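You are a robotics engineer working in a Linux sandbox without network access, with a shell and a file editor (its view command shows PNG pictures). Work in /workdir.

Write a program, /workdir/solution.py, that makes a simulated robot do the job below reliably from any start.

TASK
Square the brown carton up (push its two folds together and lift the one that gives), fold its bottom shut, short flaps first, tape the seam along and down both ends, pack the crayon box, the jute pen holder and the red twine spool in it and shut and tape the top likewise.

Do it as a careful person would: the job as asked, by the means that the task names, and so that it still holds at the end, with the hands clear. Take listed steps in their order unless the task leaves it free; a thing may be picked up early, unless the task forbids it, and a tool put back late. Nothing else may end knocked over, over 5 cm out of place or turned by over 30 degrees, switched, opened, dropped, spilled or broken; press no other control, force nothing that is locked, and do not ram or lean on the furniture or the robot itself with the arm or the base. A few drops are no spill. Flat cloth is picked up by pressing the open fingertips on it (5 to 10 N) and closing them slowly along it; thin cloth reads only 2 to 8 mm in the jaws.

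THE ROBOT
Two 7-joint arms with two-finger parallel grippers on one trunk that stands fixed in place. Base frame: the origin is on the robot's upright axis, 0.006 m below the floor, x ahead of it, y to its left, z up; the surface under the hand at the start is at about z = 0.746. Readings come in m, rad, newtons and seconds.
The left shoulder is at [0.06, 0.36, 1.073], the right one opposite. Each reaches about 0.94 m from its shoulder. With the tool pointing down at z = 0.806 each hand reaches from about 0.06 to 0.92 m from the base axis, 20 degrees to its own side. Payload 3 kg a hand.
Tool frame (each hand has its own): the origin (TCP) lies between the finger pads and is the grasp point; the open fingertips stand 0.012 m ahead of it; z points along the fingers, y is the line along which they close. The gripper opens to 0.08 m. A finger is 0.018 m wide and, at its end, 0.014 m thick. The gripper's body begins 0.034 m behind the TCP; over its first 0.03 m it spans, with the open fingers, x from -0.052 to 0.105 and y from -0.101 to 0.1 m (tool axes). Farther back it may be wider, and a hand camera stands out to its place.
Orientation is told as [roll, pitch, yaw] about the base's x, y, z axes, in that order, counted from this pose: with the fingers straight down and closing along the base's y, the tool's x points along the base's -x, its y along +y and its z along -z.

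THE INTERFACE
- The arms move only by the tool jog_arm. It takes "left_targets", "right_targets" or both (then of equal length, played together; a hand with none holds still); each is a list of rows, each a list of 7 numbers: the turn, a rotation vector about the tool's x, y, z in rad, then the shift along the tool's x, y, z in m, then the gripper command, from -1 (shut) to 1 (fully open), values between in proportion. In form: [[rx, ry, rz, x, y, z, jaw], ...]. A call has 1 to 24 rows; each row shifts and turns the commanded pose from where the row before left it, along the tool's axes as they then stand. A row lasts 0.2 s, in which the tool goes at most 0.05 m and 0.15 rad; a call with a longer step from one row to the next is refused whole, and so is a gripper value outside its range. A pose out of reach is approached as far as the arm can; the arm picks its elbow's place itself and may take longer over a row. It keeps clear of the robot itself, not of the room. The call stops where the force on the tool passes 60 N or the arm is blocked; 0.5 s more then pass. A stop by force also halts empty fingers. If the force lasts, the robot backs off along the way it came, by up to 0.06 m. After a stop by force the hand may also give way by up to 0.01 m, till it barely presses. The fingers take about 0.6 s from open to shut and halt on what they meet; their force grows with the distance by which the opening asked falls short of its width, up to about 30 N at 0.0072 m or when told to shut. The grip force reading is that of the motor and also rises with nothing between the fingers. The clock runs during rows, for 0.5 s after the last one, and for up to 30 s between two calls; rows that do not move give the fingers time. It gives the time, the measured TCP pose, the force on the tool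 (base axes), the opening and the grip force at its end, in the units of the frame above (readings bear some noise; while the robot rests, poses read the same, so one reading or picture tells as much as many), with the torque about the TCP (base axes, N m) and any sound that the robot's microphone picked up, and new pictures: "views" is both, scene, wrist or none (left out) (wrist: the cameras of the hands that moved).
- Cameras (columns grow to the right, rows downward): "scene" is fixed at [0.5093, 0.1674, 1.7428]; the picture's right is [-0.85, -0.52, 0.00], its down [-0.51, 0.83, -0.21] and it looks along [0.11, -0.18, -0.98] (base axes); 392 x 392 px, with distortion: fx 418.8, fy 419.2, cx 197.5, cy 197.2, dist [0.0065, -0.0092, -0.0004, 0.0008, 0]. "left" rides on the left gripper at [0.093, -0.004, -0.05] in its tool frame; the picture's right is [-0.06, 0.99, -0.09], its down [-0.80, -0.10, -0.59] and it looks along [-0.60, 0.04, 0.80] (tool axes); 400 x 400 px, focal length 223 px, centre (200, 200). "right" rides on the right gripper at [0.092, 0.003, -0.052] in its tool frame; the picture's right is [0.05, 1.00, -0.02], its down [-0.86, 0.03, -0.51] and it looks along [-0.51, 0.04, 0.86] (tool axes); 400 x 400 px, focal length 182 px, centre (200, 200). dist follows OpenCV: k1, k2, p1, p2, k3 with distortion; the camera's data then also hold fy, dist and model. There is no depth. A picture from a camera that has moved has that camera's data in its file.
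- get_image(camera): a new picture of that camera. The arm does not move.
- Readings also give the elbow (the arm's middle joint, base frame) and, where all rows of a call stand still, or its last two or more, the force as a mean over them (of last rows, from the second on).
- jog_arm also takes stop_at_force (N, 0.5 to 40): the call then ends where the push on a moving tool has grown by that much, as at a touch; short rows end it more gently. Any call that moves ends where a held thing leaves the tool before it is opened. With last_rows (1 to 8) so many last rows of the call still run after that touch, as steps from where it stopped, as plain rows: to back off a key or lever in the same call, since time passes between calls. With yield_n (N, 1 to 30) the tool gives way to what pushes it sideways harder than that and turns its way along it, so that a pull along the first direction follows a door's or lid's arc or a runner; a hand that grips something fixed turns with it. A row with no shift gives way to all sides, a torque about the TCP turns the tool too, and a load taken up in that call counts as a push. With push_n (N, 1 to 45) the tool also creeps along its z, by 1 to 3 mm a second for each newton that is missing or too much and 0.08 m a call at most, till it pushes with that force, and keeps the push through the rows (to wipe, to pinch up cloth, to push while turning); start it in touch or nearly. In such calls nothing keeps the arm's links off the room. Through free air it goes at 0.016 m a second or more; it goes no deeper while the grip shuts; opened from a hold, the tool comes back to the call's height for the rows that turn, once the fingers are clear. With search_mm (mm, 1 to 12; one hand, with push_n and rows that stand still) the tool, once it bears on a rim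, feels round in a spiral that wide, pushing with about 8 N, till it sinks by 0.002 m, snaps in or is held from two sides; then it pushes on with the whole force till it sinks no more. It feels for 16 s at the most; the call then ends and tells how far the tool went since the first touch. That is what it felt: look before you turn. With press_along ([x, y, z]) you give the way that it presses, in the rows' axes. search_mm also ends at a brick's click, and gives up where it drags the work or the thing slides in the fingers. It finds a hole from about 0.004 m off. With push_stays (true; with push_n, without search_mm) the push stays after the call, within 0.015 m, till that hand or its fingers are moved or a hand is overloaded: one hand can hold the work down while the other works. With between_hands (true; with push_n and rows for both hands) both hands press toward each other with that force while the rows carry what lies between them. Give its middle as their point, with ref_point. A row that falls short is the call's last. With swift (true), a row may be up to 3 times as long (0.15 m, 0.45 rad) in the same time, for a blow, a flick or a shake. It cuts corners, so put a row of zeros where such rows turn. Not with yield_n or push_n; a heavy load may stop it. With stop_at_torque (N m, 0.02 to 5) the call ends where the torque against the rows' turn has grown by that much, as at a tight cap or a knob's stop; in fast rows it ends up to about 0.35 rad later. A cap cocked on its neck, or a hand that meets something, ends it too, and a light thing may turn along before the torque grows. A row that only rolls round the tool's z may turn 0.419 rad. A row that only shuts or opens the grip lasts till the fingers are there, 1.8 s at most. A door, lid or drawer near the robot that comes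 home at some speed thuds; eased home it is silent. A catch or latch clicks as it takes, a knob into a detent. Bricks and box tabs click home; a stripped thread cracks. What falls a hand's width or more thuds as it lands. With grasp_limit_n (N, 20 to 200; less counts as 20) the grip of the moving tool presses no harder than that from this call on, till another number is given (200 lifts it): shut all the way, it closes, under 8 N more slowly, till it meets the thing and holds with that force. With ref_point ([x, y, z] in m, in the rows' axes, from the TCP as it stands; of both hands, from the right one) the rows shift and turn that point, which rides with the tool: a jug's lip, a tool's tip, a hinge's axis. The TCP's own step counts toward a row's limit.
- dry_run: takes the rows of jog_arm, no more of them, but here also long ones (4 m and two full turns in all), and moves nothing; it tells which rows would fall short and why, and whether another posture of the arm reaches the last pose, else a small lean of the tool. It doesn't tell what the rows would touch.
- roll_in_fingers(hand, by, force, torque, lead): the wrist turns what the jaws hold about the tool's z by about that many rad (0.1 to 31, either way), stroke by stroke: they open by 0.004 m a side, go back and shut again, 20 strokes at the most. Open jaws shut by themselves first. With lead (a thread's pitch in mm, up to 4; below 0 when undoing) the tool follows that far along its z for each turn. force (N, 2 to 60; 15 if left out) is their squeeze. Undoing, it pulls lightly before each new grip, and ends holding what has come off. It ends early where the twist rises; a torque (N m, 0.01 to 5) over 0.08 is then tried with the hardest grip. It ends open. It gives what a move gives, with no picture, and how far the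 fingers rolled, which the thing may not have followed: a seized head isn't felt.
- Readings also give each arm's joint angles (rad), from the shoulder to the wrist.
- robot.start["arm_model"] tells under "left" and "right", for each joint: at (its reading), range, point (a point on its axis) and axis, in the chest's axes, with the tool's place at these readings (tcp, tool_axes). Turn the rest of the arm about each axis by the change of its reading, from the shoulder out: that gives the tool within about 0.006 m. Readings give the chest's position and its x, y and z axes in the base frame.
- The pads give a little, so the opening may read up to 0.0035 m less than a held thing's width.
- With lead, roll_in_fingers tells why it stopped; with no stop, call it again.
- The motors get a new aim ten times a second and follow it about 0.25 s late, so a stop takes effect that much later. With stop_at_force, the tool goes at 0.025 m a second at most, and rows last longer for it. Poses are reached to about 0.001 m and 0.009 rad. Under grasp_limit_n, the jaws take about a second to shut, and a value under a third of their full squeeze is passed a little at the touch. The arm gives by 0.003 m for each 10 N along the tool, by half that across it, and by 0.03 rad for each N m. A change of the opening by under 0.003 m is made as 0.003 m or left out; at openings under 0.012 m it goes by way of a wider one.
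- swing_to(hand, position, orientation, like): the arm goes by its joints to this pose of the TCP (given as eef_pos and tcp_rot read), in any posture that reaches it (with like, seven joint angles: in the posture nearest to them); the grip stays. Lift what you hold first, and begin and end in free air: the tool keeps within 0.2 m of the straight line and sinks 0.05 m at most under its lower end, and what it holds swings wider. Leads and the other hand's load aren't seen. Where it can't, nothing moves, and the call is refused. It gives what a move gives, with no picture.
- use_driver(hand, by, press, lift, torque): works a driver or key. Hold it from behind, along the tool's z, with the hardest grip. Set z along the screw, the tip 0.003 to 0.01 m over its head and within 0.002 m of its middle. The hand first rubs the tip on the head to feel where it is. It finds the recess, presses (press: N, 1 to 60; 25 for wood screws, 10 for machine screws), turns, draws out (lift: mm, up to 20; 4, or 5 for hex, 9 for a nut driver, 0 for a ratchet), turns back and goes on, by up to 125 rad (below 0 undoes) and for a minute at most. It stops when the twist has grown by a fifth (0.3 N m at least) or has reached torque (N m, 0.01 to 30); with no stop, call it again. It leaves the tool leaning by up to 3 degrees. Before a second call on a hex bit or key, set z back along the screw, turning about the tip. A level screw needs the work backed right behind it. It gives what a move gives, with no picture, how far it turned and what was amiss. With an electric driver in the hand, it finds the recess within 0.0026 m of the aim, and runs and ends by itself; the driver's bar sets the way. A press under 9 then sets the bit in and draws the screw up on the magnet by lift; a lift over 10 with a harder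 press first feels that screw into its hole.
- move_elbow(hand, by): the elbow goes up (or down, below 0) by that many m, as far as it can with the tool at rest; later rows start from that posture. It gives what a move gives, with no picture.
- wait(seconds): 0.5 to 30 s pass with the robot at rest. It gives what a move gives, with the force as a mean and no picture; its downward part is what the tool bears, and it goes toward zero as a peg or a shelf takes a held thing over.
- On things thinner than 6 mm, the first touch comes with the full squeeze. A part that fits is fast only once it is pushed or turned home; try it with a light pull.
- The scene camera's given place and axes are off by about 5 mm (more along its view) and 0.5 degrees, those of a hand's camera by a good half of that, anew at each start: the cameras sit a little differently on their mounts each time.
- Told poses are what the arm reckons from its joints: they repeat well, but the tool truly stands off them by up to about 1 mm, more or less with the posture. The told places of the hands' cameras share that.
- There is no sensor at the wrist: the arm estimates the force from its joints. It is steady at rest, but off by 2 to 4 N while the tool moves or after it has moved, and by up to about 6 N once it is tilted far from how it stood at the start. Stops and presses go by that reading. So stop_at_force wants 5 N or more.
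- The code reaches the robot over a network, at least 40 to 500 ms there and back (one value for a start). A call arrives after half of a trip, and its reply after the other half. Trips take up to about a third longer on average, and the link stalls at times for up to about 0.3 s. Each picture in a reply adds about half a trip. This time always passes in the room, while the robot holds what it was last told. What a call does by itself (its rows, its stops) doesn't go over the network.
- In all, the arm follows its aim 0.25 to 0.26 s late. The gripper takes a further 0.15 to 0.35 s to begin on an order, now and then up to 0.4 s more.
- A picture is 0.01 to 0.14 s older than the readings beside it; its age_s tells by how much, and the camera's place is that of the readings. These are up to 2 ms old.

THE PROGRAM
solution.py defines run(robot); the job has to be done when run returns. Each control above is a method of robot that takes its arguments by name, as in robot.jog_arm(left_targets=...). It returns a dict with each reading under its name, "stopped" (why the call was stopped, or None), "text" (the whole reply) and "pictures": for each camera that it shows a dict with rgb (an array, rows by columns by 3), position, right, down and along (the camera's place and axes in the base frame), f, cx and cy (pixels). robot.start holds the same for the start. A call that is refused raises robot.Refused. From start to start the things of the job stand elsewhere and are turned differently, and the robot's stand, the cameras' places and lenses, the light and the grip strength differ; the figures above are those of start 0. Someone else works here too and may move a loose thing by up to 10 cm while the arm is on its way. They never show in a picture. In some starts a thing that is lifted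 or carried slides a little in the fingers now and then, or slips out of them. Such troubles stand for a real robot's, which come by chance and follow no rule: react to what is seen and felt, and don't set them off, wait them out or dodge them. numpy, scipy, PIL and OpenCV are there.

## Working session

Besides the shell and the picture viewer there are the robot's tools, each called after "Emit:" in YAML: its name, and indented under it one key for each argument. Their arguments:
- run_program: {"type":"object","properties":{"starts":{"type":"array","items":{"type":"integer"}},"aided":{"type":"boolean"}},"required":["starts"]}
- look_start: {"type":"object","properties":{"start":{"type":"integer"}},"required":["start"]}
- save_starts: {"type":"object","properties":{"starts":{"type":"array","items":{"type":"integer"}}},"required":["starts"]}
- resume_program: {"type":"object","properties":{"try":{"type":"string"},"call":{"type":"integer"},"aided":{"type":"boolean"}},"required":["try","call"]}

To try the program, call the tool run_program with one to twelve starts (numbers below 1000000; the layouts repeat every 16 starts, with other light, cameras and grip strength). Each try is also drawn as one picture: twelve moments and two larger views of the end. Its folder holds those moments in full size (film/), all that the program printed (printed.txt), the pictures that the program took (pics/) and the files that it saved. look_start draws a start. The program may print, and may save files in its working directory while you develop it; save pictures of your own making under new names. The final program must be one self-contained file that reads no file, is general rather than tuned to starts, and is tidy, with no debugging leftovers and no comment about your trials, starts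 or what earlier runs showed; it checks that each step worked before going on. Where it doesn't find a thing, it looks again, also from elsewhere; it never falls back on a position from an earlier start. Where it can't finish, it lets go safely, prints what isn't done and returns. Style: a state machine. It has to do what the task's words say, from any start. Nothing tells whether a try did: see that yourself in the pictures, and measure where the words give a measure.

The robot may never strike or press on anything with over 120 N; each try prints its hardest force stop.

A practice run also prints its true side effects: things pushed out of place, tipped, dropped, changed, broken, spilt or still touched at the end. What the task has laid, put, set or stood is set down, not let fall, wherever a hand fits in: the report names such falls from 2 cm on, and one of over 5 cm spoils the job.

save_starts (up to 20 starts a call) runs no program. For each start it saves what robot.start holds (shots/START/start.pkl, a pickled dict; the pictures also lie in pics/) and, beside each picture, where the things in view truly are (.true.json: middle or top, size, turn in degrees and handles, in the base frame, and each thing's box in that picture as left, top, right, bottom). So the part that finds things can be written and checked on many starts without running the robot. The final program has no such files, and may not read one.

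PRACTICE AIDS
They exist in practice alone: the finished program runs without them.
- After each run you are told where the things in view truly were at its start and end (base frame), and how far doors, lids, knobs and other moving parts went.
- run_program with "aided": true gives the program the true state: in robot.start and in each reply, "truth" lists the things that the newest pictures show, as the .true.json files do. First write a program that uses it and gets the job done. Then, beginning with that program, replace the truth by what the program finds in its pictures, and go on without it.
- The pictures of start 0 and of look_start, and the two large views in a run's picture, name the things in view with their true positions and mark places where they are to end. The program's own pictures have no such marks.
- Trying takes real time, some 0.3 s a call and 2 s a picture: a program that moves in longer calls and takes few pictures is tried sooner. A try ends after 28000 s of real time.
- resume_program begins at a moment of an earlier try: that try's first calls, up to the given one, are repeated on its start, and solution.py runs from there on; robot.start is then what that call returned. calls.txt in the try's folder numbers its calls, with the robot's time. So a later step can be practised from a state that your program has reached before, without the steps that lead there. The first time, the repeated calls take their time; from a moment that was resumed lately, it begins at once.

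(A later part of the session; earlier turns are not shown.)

View /workdir/v/a.png

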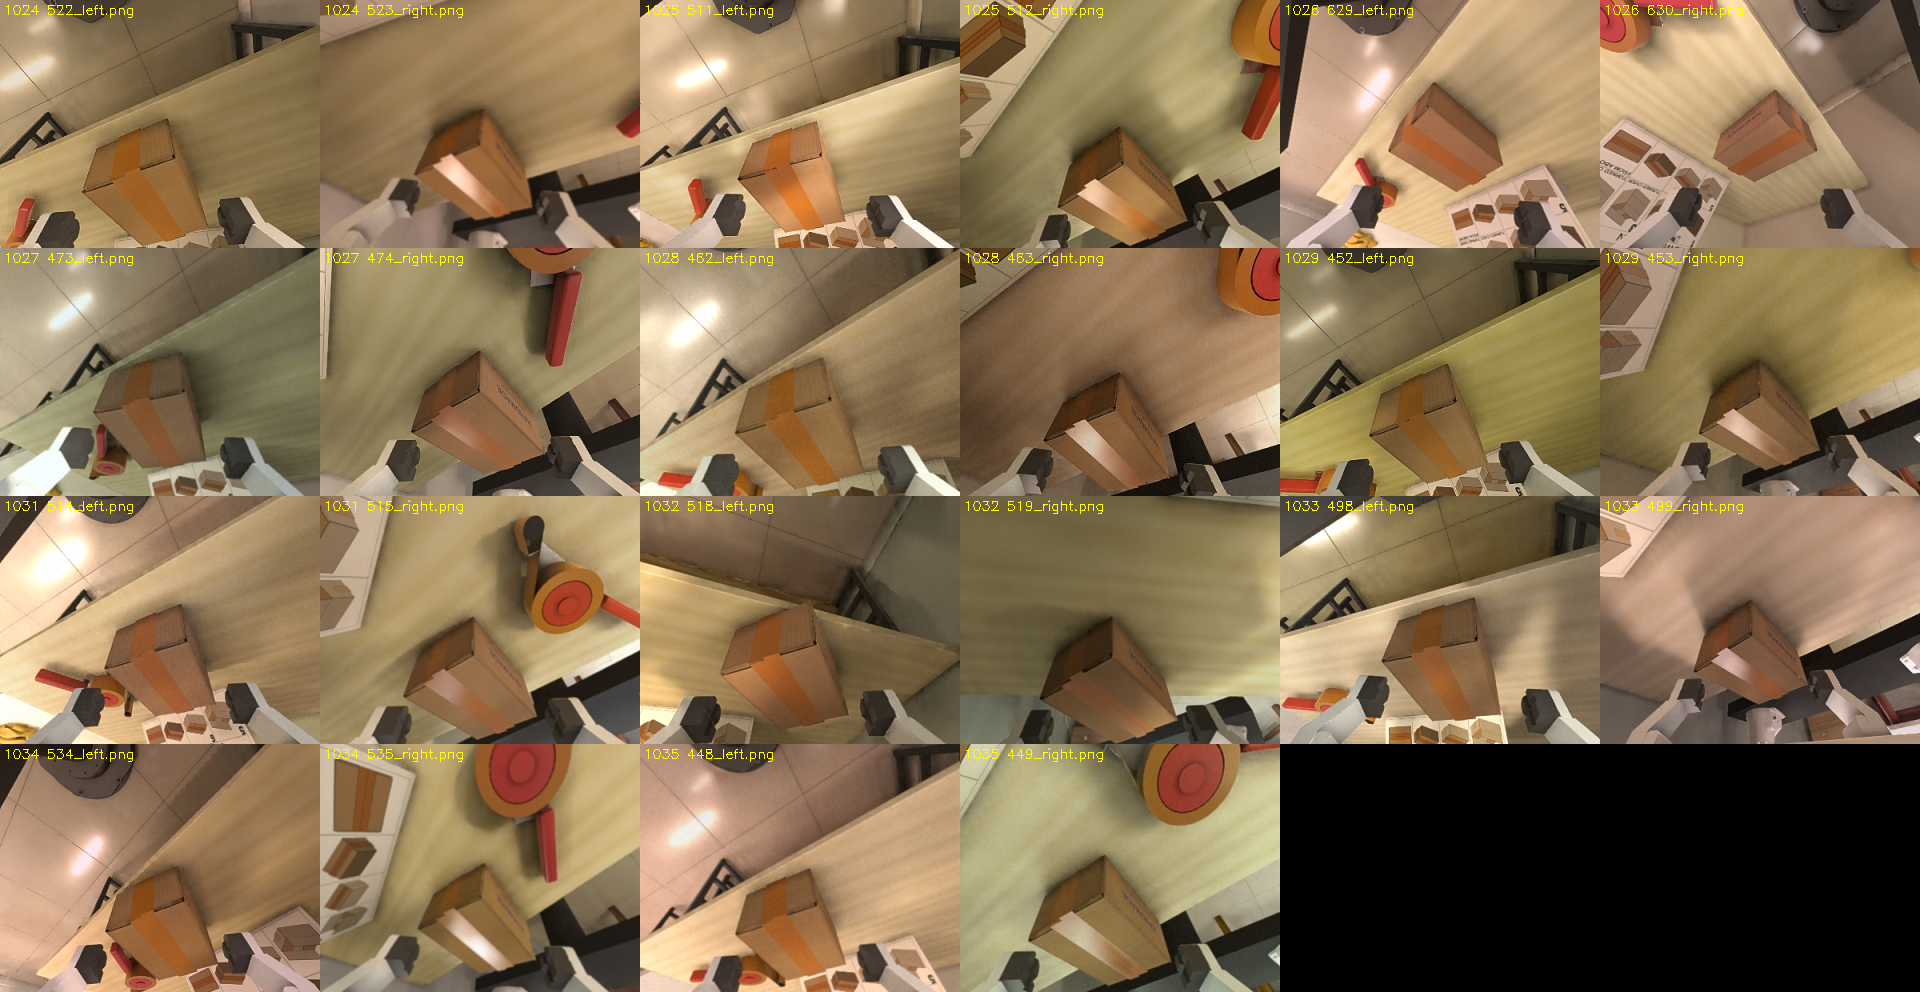

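View /workdir/runs/126_start1030/film.png

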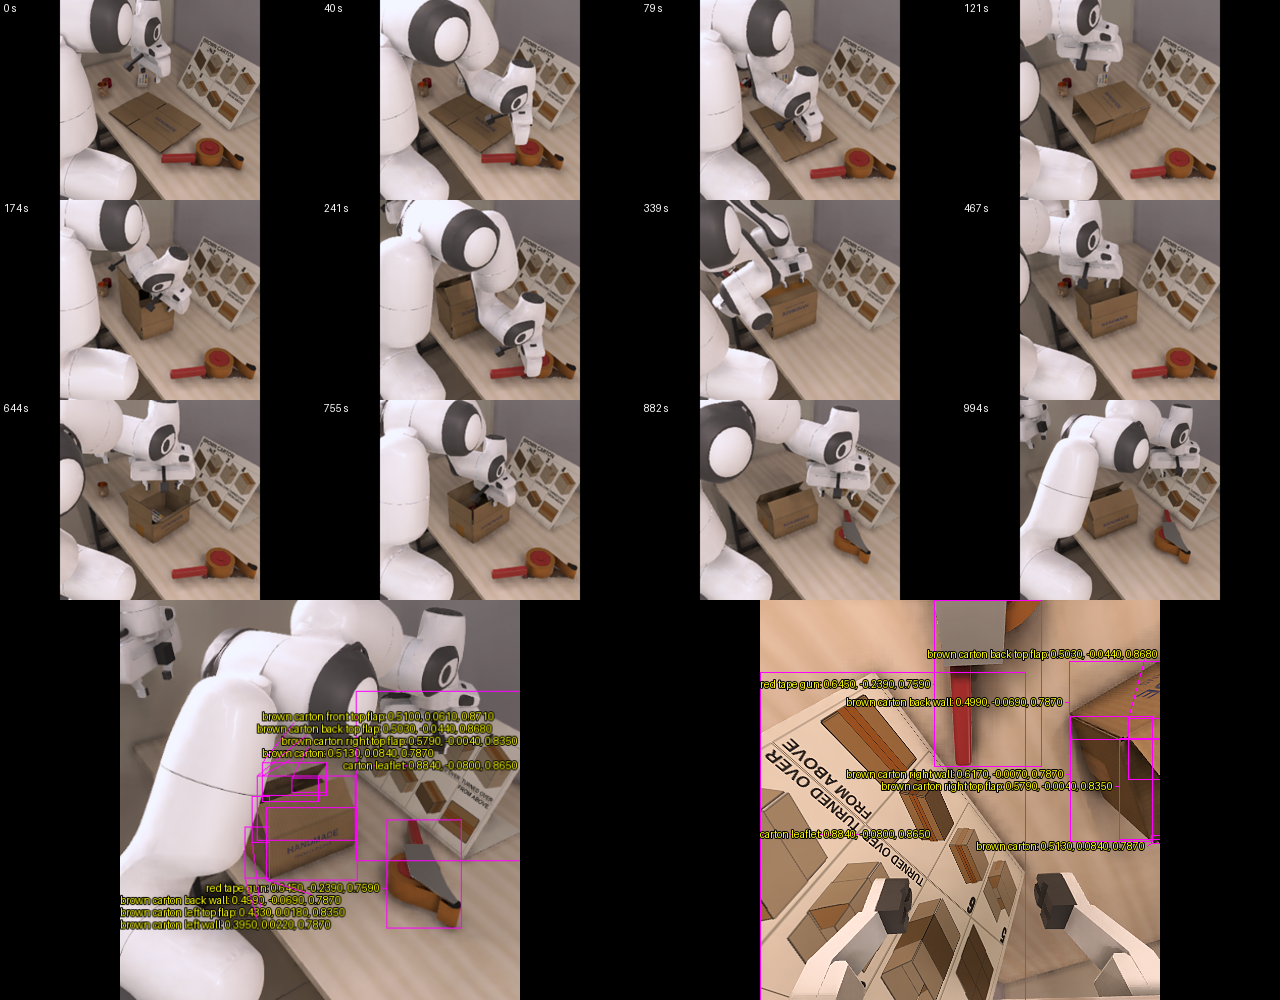

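```bash
cd /workdir && cat runs/126_start1030/printed.txt | tail -20; ls src; wc -l src/*; cat src/f_room.py
```

```text
tape: stopped in row 3 (right hand): the held thing left the tool; the commanded pose is now the measured one
pack: stopped in row 16 (left hand): the held thing left the tool; the commanded pose is now the measured one
retrieve: the fingers met something on the way down to the twine spool
tape: stopped in row 23 (right hand): the held thing left the tool; the commanded pose is now the measured one
retrieve: the fingers met something on the way down to the tape gun
retrieve: the fingers met something on the way down to the tape gun
retrieve: the fingers met something on the way down to the tape gun
Not done: shutting and taping the top, putting the tape gun back
a_geom.py
b_vision.py
c_shapes.py
d_carton.py
dev.py
e_hands.py
f_room.py
g_job.py
   95 src/a_geom.py
  162 src/b_vision.py
   98 src/c_shapes.py
  122 src/d_carton.py
   85 src/dev.py
  155 src/e_hands.py
  384 src/f_room.py
  845 src/g_job.py
 1946 total
LEANS = (-20, 0, 25, 45)


class Thing:
    """Something that is picked up. Its discs (x, y, radius, height) cover it; grips are hand poses in its frame."""

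    sizes = slack = ()
    period, squeeze, sure, hand, place = 0, 20, 0.27, "left", None

    def find(self, views, around, shifts, step):
        return search(views, self.shape(*self.sizes), around, shifts, step, self.period / 2, 15)[0]

    def cover(self):
        discs = np.array(self.discs(), float)
        discs[:, :2] = self.place.world(discs[:, :3] * (1, 1, 0))[:, :2]
        return discs

    def hull(self, place=None):
        rims = [circle((x, y, z), radius + 0.003, 12)[:, :3] for x, y, radius, height in self.discs() for z in (0, height)]
        return (place or self.place).world(np.vstack(rims))

    def working_grips(self):
        return self.grips()

    def far_grips(self):
        """Grips that reach farther than the others, but are only good for dragging the thing."""
        return []

    def presses(self):
        """Poses with the fingertips on the thing's top, which reach farther still."""
        return []

    def tumbles(self):
        """The thing in the other ways in which it may lie after a fall."""
        return []


class Gun(Thing):
    name, period, squeeze, sure, hand, width = "tape gun", 360, 200, 0.45, "right", 0.022
    points_ahead = property(lambda self: abs(wrap(self.place.yaw - 20)) < 110)

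    def shape(self):
        return GUN

    def discs(self):
        return [(*GUN_HUB[:2], 0.056, 0.06), (0.145, -0.012, 0.035, 0.056), (*GUN_ROLLER[:2], 0.02, 0.056),
                *((x, 0, 0.016, 0.042) for x in (-0.095, -0.06, -0.025, 0.01))]

    def grips(self):
        """With the camera on the robot's side, so that the wrist can turn the gun to point ahead."""
        return [Frame((GUN_GRIP, 0, 0.029), tool_axes(-Z, -X if self.points_ahead else X), 0.06)]

    def far_grips(self):
        return [Frame((x, 0, 0.033), leaning(toward(side), lean, end * X), 0.055) for end in (-1, 1) for x, side, lean in
                ((-0.02, 0, 0), (-0.02, 90, 28), (-0.02, -90, 28), (-0.095, 90, 28), (-0.095, -90, 28), (-0.095, 180, 28))]

    def presses(self):
        return [touching(leaning(toward(side), 45, -toward(side)), 0.02, vec(GUN_HUB[0], 0, 0.057), Z) for side in range(0, 360, 15)]

    def working_grips(self):
        return self.grips() if self.points_ahead else []

    def tumbles(self):
        yield FlippedGun()
        for spin, side in ((68, -99), (141, -99), (-83, 83)):
            yield ToppledGun(self, spin, side)


class CrayonBox(Thing):
    name, period, sure = "crayon box", 180, 0.22
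    sizes, slack, shape = (0.05, 0.025, 0.024), (0.004, 0.002, 0.002), staticmethod(box_shape)
    width = property(lambda self: 2 * self.sizes[1])

    def discs(self):
        return [(x, 0, 0.033, self.sizes[2]) for x in (-0.028, 0.028)]

    def grips(self, leans=LEANS, off_middle=0.0, depth=0.004):
        return [Frame((end * off_middle, 0, self.sizes[2] - depth), leaning(-end * X, lean, end * X), self.width + 0.022)
                for end in (1, -1) for lean in leans]

    def working_grips(self):
        """Near either end and leaning back over the box, as the hand has to lean to get down into the carton."""
        return self.grips([10], 0.033, 0)


class Round(Thing):
    width = property(lambda self: 2 * self.sizes[0])

    def discs(self):
        return [(0, 0, *self.sizes)]

    def grips(self, leans=LEANS):
        return [Frame((0, 0, self.sizes[1] - 0.01), leaning(-toward(yaw), lean, toward(yaw)), min(self.width + 0.022, OPEN))
                for yaw in range(0, 360, 15) for lean in leans]

    def working_grips(self):
        return self.grips([self.lean])

    def tumbles(self):
        grip = Frame((0, 0, self.sizes[1] - 0.014), leaning(X, 45, X), OPEN)
        yield Toppled(self, lying_shape(*self.sizes, self.red), 0, [grip], self.width)


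class Spool(Round):
    name, lean, sure, red = "twine spool", 26, 0.4, True
    sizes, slack, shape = (0.0245, 0.043), (0.0015, 0.0015), staticmethod(spool_shape)


class Holder(Round):
    name, lean, sure, red = "pen holder", -5, 0.33, False
    sizes, slack, shape = (0.028, 0.071), (0.003, 0.005), staticmethod(holder_shape)


class Toppled(Thing):
    """A thing that lies on the rim of its first disc, spun about it by so many degrees."""

    period, askew = 360, 20

    def __init__(self, thing, shape, spin, grips, width):
        self.name, self.hand, self.squeeze, self.width = thing.name, thing.hand, thing.squeeze, width
        x, y, self.radius, _ = thing.discs()[0]
        self.middle, axes = vec(x, y, 0), turn(Y, -90) @ turn(Z, spin)
        self.lie = Frame(self.radius * Z - axes @ self.middle, axes)
        self.own_shape, self.own_grips = shape, grips

    def shape(self):
        return posed(self.own_shape, self.lie)

    def grips(self):
        return [carried(self.lie, grip) for grip in self.own_grips]

    def ways(self, grip):
        """The hand's way up from here, and down to where the thing is let go: askew, but so that it sinks on its foot."""
        axes = self.lie.axes.T @ grip.axes
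        onward = toward(bearing(axes[:, 2]))
        rim, tilt = self.middle + self.radius * onward, turn(np.cross(Z, onward), self.askew)
        last = Frame(rim + tilt @ (self.lie.local(grip.point) - rim), tilt @ axes, 0)
        return [grip.shifted(0.1 * Z, 0)], [last.shifted(0.12 * Z), last]


class ToppledGun(Toppled):
    """The tape gun on its edge. It is taken by its roll, from the side with that bearing."""

    sure, askew = 0.22, 45

    def __init__(self, gun, spin, side):
        grips = [Frame(vec(*GUN_HUB[:2], 0.028) + 0.036 * toward(side), tool_axes(-toward(side), toward(side + quarter)), OPEN)
                 for quarter in (-90, 90)]
        super().__init__(gun, edgewise_shape(-spin), spin, grips, 0.054)


class FlippedGun(Thing):
    """The tape gun with its plate up."""

    name, period, hand, width, far_grips, presses = Gun.name, Gun.period, Gun.hand, Gun.width, Gun.far_grips, Gun.presses

    def shape(self):
        return posed(GUN_FROM_BELOW, Frame(0.058 * Z, turn(X, 180)))

    def discs(self):
        return [(x, -y, radius, height) for x, y, radius, height in Gun().discs()]

    def grips(self):
        return [Frame((-0.088, 0, 0.023), tool_axes(-Z, end * X), 0.06) for end in (-1, 1)]

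    def ways(self, grip):
        """Held lightly by the end of its handle, it swings between the fingers: up to hang, and down on its other side."""
        length = GUN_ROLLER[0] - grip.point[0]

        def raised(angle, axes, drag=0.0):
            x = GUN_ROLLER[0] - length * cos(angle) + drag * sin(angle)
            return Frame((x, 0, 0.029 * cos(angle) + (length + 0.012) * sin(angle)), axes, 0)

        up = [raised(angle, grip.axes) for angle in range(10, 91, 10)]
        # The hand leans back and drags the foot a little on the way down, so that the gun cannot stand like a strut.
        down = [raised(angle, turn(Y, -min(0.7 * angle, 45)) @ turn(Z, 180) @ grip.axes, 0.05) for angle in range(90, -1, -10)]
        return [*up, up[-1].shifted(0.03 * Z)], [down[0].shifted(0.03 * Z), *down]


def carried(place, grip):
    return Frame(place.world(grip.point), place.axes @ grip.axes, grip.gap)


def twist(hand, axes):
    """By how many degrees a hand that points down is turned from where it is most at ease."""
    return wrap(bearing(axes[:, 0]) - HANDS[hand] * 110)


def hand_balls(pose):
    """Balls that cover a hand: their middles in the base frame, and their radii."""
    balls = [(0, y, z, 0.024) for y in np.linspace(-0.08, 0.08, 7) for z in (-0.056, -0.09)]
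    balls += [(0, side * (pose.gap / 2 + y), z, 0.01) for side in (-1, 1) for y, z in ((0.006, 0.003), (0.017, -0.024))]
    balls += [(0.09, 0, -0.063, 0.022), (-0.04, 0, -0.06, 0.02), (0, 0, -0.15, 0.05), (0, 0, -0.22, 0.055)]
    balls = np.array(balls)
    return pose.world(balls[:, :3]), balls[:, 3]


def beyond(place, points, x0, y0, x1, y1):
    """The distance of points from an oblong that is given in a frame."""
    local = place.local(points)[..., :2]
    return np.linalg.norm(local - np.clip(local, (x0, y0), (x1, y1)), axis=-1)


class Room:
    """Where everything stands, and where there is room."""

    SHOULDERS = {"left": vec(0.06, 0.36, 1.073), "right": vec(0.06, -0.36, 1.073)}

    def __init__(self):
        self.table = self.leaflet = self.flat = self.work = self.rolling = None
        self.backed = HANDS["left"]
        self.gun, self.box, self.spool, self.holder = Gun(), CrayonBox(), Spool(), Holder()
        self.loose = [self.gun, self.spool, self.holder, self.box]

    @property
    def goods(self):
        """What is still to be packed, in order."""
        return [thing for thing in (self.box, self.spool, self.holder) if thing in self.loose]

    def set_height(self, z):
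        for place in (self.table, self.leaflet, self.flat, *(thing.place for thing in self.loose)):
            place.point[2] = z

    def follow_leaflet(self, views):
        """Takes note if the views show that the leaflet has been pushed, as by a falling thing."""
        was = search(views, LEAFLET, self.leaflet, square_grid(0.006, 0.006, 0.006), 0.006, 2, 2, 1)[0][0]
        score, place = search(views, LEAFLET, self.leaflet, square_grid(0.12, 0.12, 0.024), 0.024, 35, 7)[0]
        if score > max(was + 0.1, 0.35):
            print(f"the leaflet has been pushed by {place.distance(self.leaflet):.2f} m")
            self.leaflet = place

    def from_leaflet(self, points):
        x, y, z = np.moveaxis(self.leaflet.local(points), -1, 0)
        face = (z * LEAFLET_LEAN - x * LEAFLET_TOP) / np.hypot(LEAFLET_LEAN, LEAFLET_TOP)
        return np.max([face, np.abs(y) - LEAFLET_HALF, x - LEAFLET_DEPTH, z - LEAFLET_TOP], 0)

    def from_rim(self, points):
        x, y, _ = np.moveaxis(self.table.local(points), -1, 0)
        return np.minimum(x, TABLE_HALF - np.abs(y))

    def from_wall(self, points):
        """The distance from the wall along the table's left end, and from the window sill in front of it."""
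        x, y, _ = np.moveaxis(self.table.local(points), -1, 0)
        return TABLE_HALF - y - SILL * (x < 0.05)

    def wrist_room(self, points):
        """What is left between the wall and the widest part of a wrist at these points."""
        return self.from_wall(points) - 0.13

    def from_thing(self, thing, points):
        discs = thing.cover()
        aside = np.linalg.norm(points[..., None, :2] - discs[:, :2], axis=-1) - discs[:, 2]
        return np.maximum(aside, points[..., None, 2] - self.table.point[2] - discs[:, 3]).min(-1)

    def others(self, thing=None):
        return [other for other in self.loose if other.place and not (thing and other.name == thing.name)]

    def clearance(self, points, but=None):
        things = [self.from_thing(thing, points) for thing in self.others(but)]
        return np.min([self.from_leaflet(points), self.from_wall(points), *things], 0)

    def from_flat(self, points):
        return beyond(self.flat, points, -FLAT_DEPTH, -FLAT_HALF, FLAT_DEPTH, FLAT_HALF)

    def from_work(self, points, thing):
        """A thing's distance from where carton and hands pass low over the table, also to take the gun and the crayon box."""
        tall = thing is self.holder
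        zones = [*product((self.work, self.rolling), [(-0.14, -0.24, 0.14, 0.21), (-0.05, -0.31, 0.08, 0.4 if tall else 0.3)]),
                 *((low.place, (-0.05, -0.105, 0.05, 0.105)) for low in (self.gun, self.box) if tall and low in self.loose)]
        if thing is self.box:  # behind the carton, the forearm would come down on the flaps
            behind = self.rolling.point + 0.088 * toward(bearing(self.rolling.point - self.SHOULDERS[thing.hand]))
            zones.append((Place(behind, self.rolling.yaw), (0, -0.13, 0.16, 0.13)))
        for _, x, way in self.slides():
            zones += product(way, [(-FLAT_DEPTH, -FLAT_HALF, FLAT_DEPTH, FLAT_HALF), (x - 0.03, -0.255, x + 0.03, 0.255)])
        return np.min([beyond(place, points, *bounds) for place, bounds in zones], 0)

    def slides(self):
        """How the flat carton gets to where it is squared: which hands, at what x on its folds, through which places.

        While only one hand reaches, that one pushes it on, and steers it by pushing off the middle."""
        flat, goal = self.flat, self.squaring
        for _ in range(4):
            if all(self.stretch(hand, flat.at(FOLD_GRIP, side * 0.125, 0.22)) < 0.79 for hand, side in HANDS.items()):
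                break
            hand, yaw = self.nearer_hand(flat.point), np.clip(goal.yaw - flat.yaw, -25, 25)
            way = [flat, *flat.way_to(flat.moved(yaw=yaw / 2).moved(y=-0.07 * HANDS[hand], yaw=yaw / 2))]
            yield [hand], -HANDS[hand] * yaw / 280, way
            flat = way[-1]
        yield list(HANDS), FOLD_GRIP, [flat, *flat.way_to(goal)]

    @property
    def squaring(self):
        return self.rolling.moved(y=-0.035 * self.backed)

    def stretch(self, hand, points):
        return np.linalg.norm(points - self.SHOULDERS[hand], axis=-1)

    def within_reach(self, hand, pose):
        """A pose of a hand, drawn toward its shoulder if the arm is too short for it."""
        wrist = pose.at(z=-WRIST)
        return pose.shifted(max(self.stretch(hand, wrist) - 0.76, 0) * toward(bearing(self.SHOULDERS[hand] - wrist)))

    def forearm(self, hand, pose):
        """Where the forearm ends beside a hand's wrist: at its joint, and at the bulge on its inner side."""
        wrist = pose.at(z=-WRIST)
        axes = tool_axes(pose.axes[:, 2], toward(bearing(self.SHOULDERS[hand] - wrist)) + 0.7 * Z)
        return Frame(wrist, axes).world(np.array([(0.088, 0, 0), (0.088, -0.075 * HANDS[hand], 0)]))

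    def nearer_hand(self, point):
        return min(HANDS, key=lambda hand: self.stretch(hand, point))

    def lookout(self, hand, point):
        """The spot nearest to a point that a hand reaches above all that stands on the table."""
        spots = self.table.moved(0.25, z=0.31).world(square_grid(0.25, TABLE_HALF, 0.02))
        stretch = self.stretch(hand, spots + WRIST * Z)
        spots = spots[(self.wrist_room(spots) > 0.02) & (stretch > 0.38) & (stretch < 0.72)]
        return spots[np.linalg.norm(spots - point, axis=1).argmin()]

    def bare_spot(self):
        """A hand, and a spot within its reach where it can touch the table."""
        spots = self.flat.world(square_grid(0.3, 0.45, 0.01))
        centres, radii = hand_balls(Frame(TIP * Z, DOWN, 0.02))
        free = np.min([(self.clearance(spots[:, None] + centres) - radii).min(1),
                       self.from_flat(spots) - 0.02, self.from_rim(spots) - 0.02], 0)
        merits = {hand: np.minimum(free, 0.04) - 10 * (self.stretch(hand, spots + 0.22 * Z) - 0.5) ** 4 for hand in HANDS}
        hand = max(HANDS, key=lambda hand: merits[hand].max())
        return hand, spots[merits[hand].argmax()]

    def choose_work_place(self):
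        """The place and heading for the standing carton that leaves the arms and the tape gun most room.

        Rolling the carton over takes more width, and is done farther along the table if the wall is near."""
        spots = vec(0.57, -0.1, self.table.point[2]) + square_grid(0.2, 0.45, 0.005)
        choices = []
        for heading in range(-30, 21, 2):
            def at(*offset):
                return spots + turn(Z, heading) @ offset

            wants = [(self.from_rim(spots), 0.125), (self.from_rim(at(0, 0.15, 0)), 0.02), (self.from_rim(at(0, -0.22, 0)), 0.02),
                     *((self.from_leaflet(at(*point)), 0.02) for point in
                       [(0.35, -0.034, 0.145), (0.35, -0.11, 0.145), (0.32, -0.29, 0.17),
                        (0.13, 0.15, 0), (0.13, -0.03, 0), (0.13, -0.22, 0), (0.09, -0.45, 0.07)]),
                     (self.from_wall(at(0.08, 0.45, 0)), 0), (self.from_thing(self.gun, spots), 0.17),
                     (np.linalg.norm(spots - self.gun.place.point, axis=1), 0.24),
                     (0.765, self.stretch("right", at(0.262, -0.2, 0.32))), (self.stretch("right", at(-0.28, -0.18, 0.2)), 0.295),
                     (0.77, self.stretch("left", at(-0.07, 0, 0.45))), (spots[:, 0], 0.38 + 0.43 * spots[:, 1] - 0.012 * heading),
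                     (3 * self.stretch("right", at(-0.365, 0, 0.375)), 3 * 0.165)]
            cost = sum(np.maximum(need - have, 0) ** 2 for have, need in wants)
            cost += 0.005 * (np.sum((spots[:, :2] - (0.58, 0)) ** 2, 1) + (0.004 * heading) ** 2)
            choices.append((cost.min(), heading, spots[cost.argmin()]))
        _, heading, spot = min(choices)
        self.work = Place(spot, heading)
        self.rolling = Place(spot - max(0.045 - self.from_wall(self.work.at(0.08, 0.45)), 0) * self.table.left, heading)
        for thing in self.goods:
            thing.hand = "left" if self.stretch("left", self.rolling.at(z=0.33)) < 0.74 else "right"

    def in_the_way(self, thing):
        discs = thing.cover()
        points = np.column_stack([discs[:, :2], np.full(len(discs), self.table.point[2])])
        return (self.from_work(points, thing) - discs[:, 2]).min() < 0

    def parkings(self, thing, grips):
        """For each turn of a thing, the nearest place that is off the work and leaves room for these grips, after its cost."""
        spots = self.table.at(0.25) + square_grid(0.25, TABLE_HALF, 0.015) @ self.table.axes.T
        discs = np.array([*thing.discs(), *((*grip.point[:2], 0.016, 0) for grip in grips)])
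        yaws = range(-60, 61, 10) if thing is self.gun else thing.place.yaw + np.arange(0, 360, 15)
        for yaw in yaws:
            points = spots[:, None] + (discs[:, :3] * (1, 1, 0)) @ turn(Z, yaw).T
            wants = [(self.from_work(points, thing), 0.015, 3), (self.from_rim(points), 0.02, 3),
                     (self.clearance(points, thing), 0.035, 3), (self.clearance(points, thing), 0.08, 0.1)]
            cost = sum(weight * np.maximum(need - (have - discs[:, 2]).min(1), 0) for have, need, weight in wants)
            cost += 0.02 * np.linalg.norm(spots - thing.place.point, axis=1) + 0.00002 * abs(wrap(yaw - thing.place.yaw))
            for grip in grips:
                balls, radii = hand_balls(grip)
                cost += 3 * np.maximum(radii + 0.005 - self.clearance(spots[:, None] + balls @ turn(Z, yaw).T, thing), 0).max(1)
                wrists = spots + turn(Z, yaw) @ grip.at(z=-WRIST)
                stretch = self.stretch(thing.hand, wrists + 0.09 * Z)
                cost += np.maximum([stretch - 0.7, 0.33 - stretch, 0.015 - self.wrist_room(wrists)], 0).sum(0)
                roll = twist(thing.hand, turn(Z, yaw) @ grip.axes)
                cost += 0.001 * max(abs(roll) - (120 if thing is self.gun else 80), 0)
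                cost += 0.001 * np.maximum(abs(roll - bearing((wrists - self.SHOULDERS[thing.hand]).T)) - 130, 0)
            yield cost.min(), Place(spots[cost.argmin()], yaw)
```

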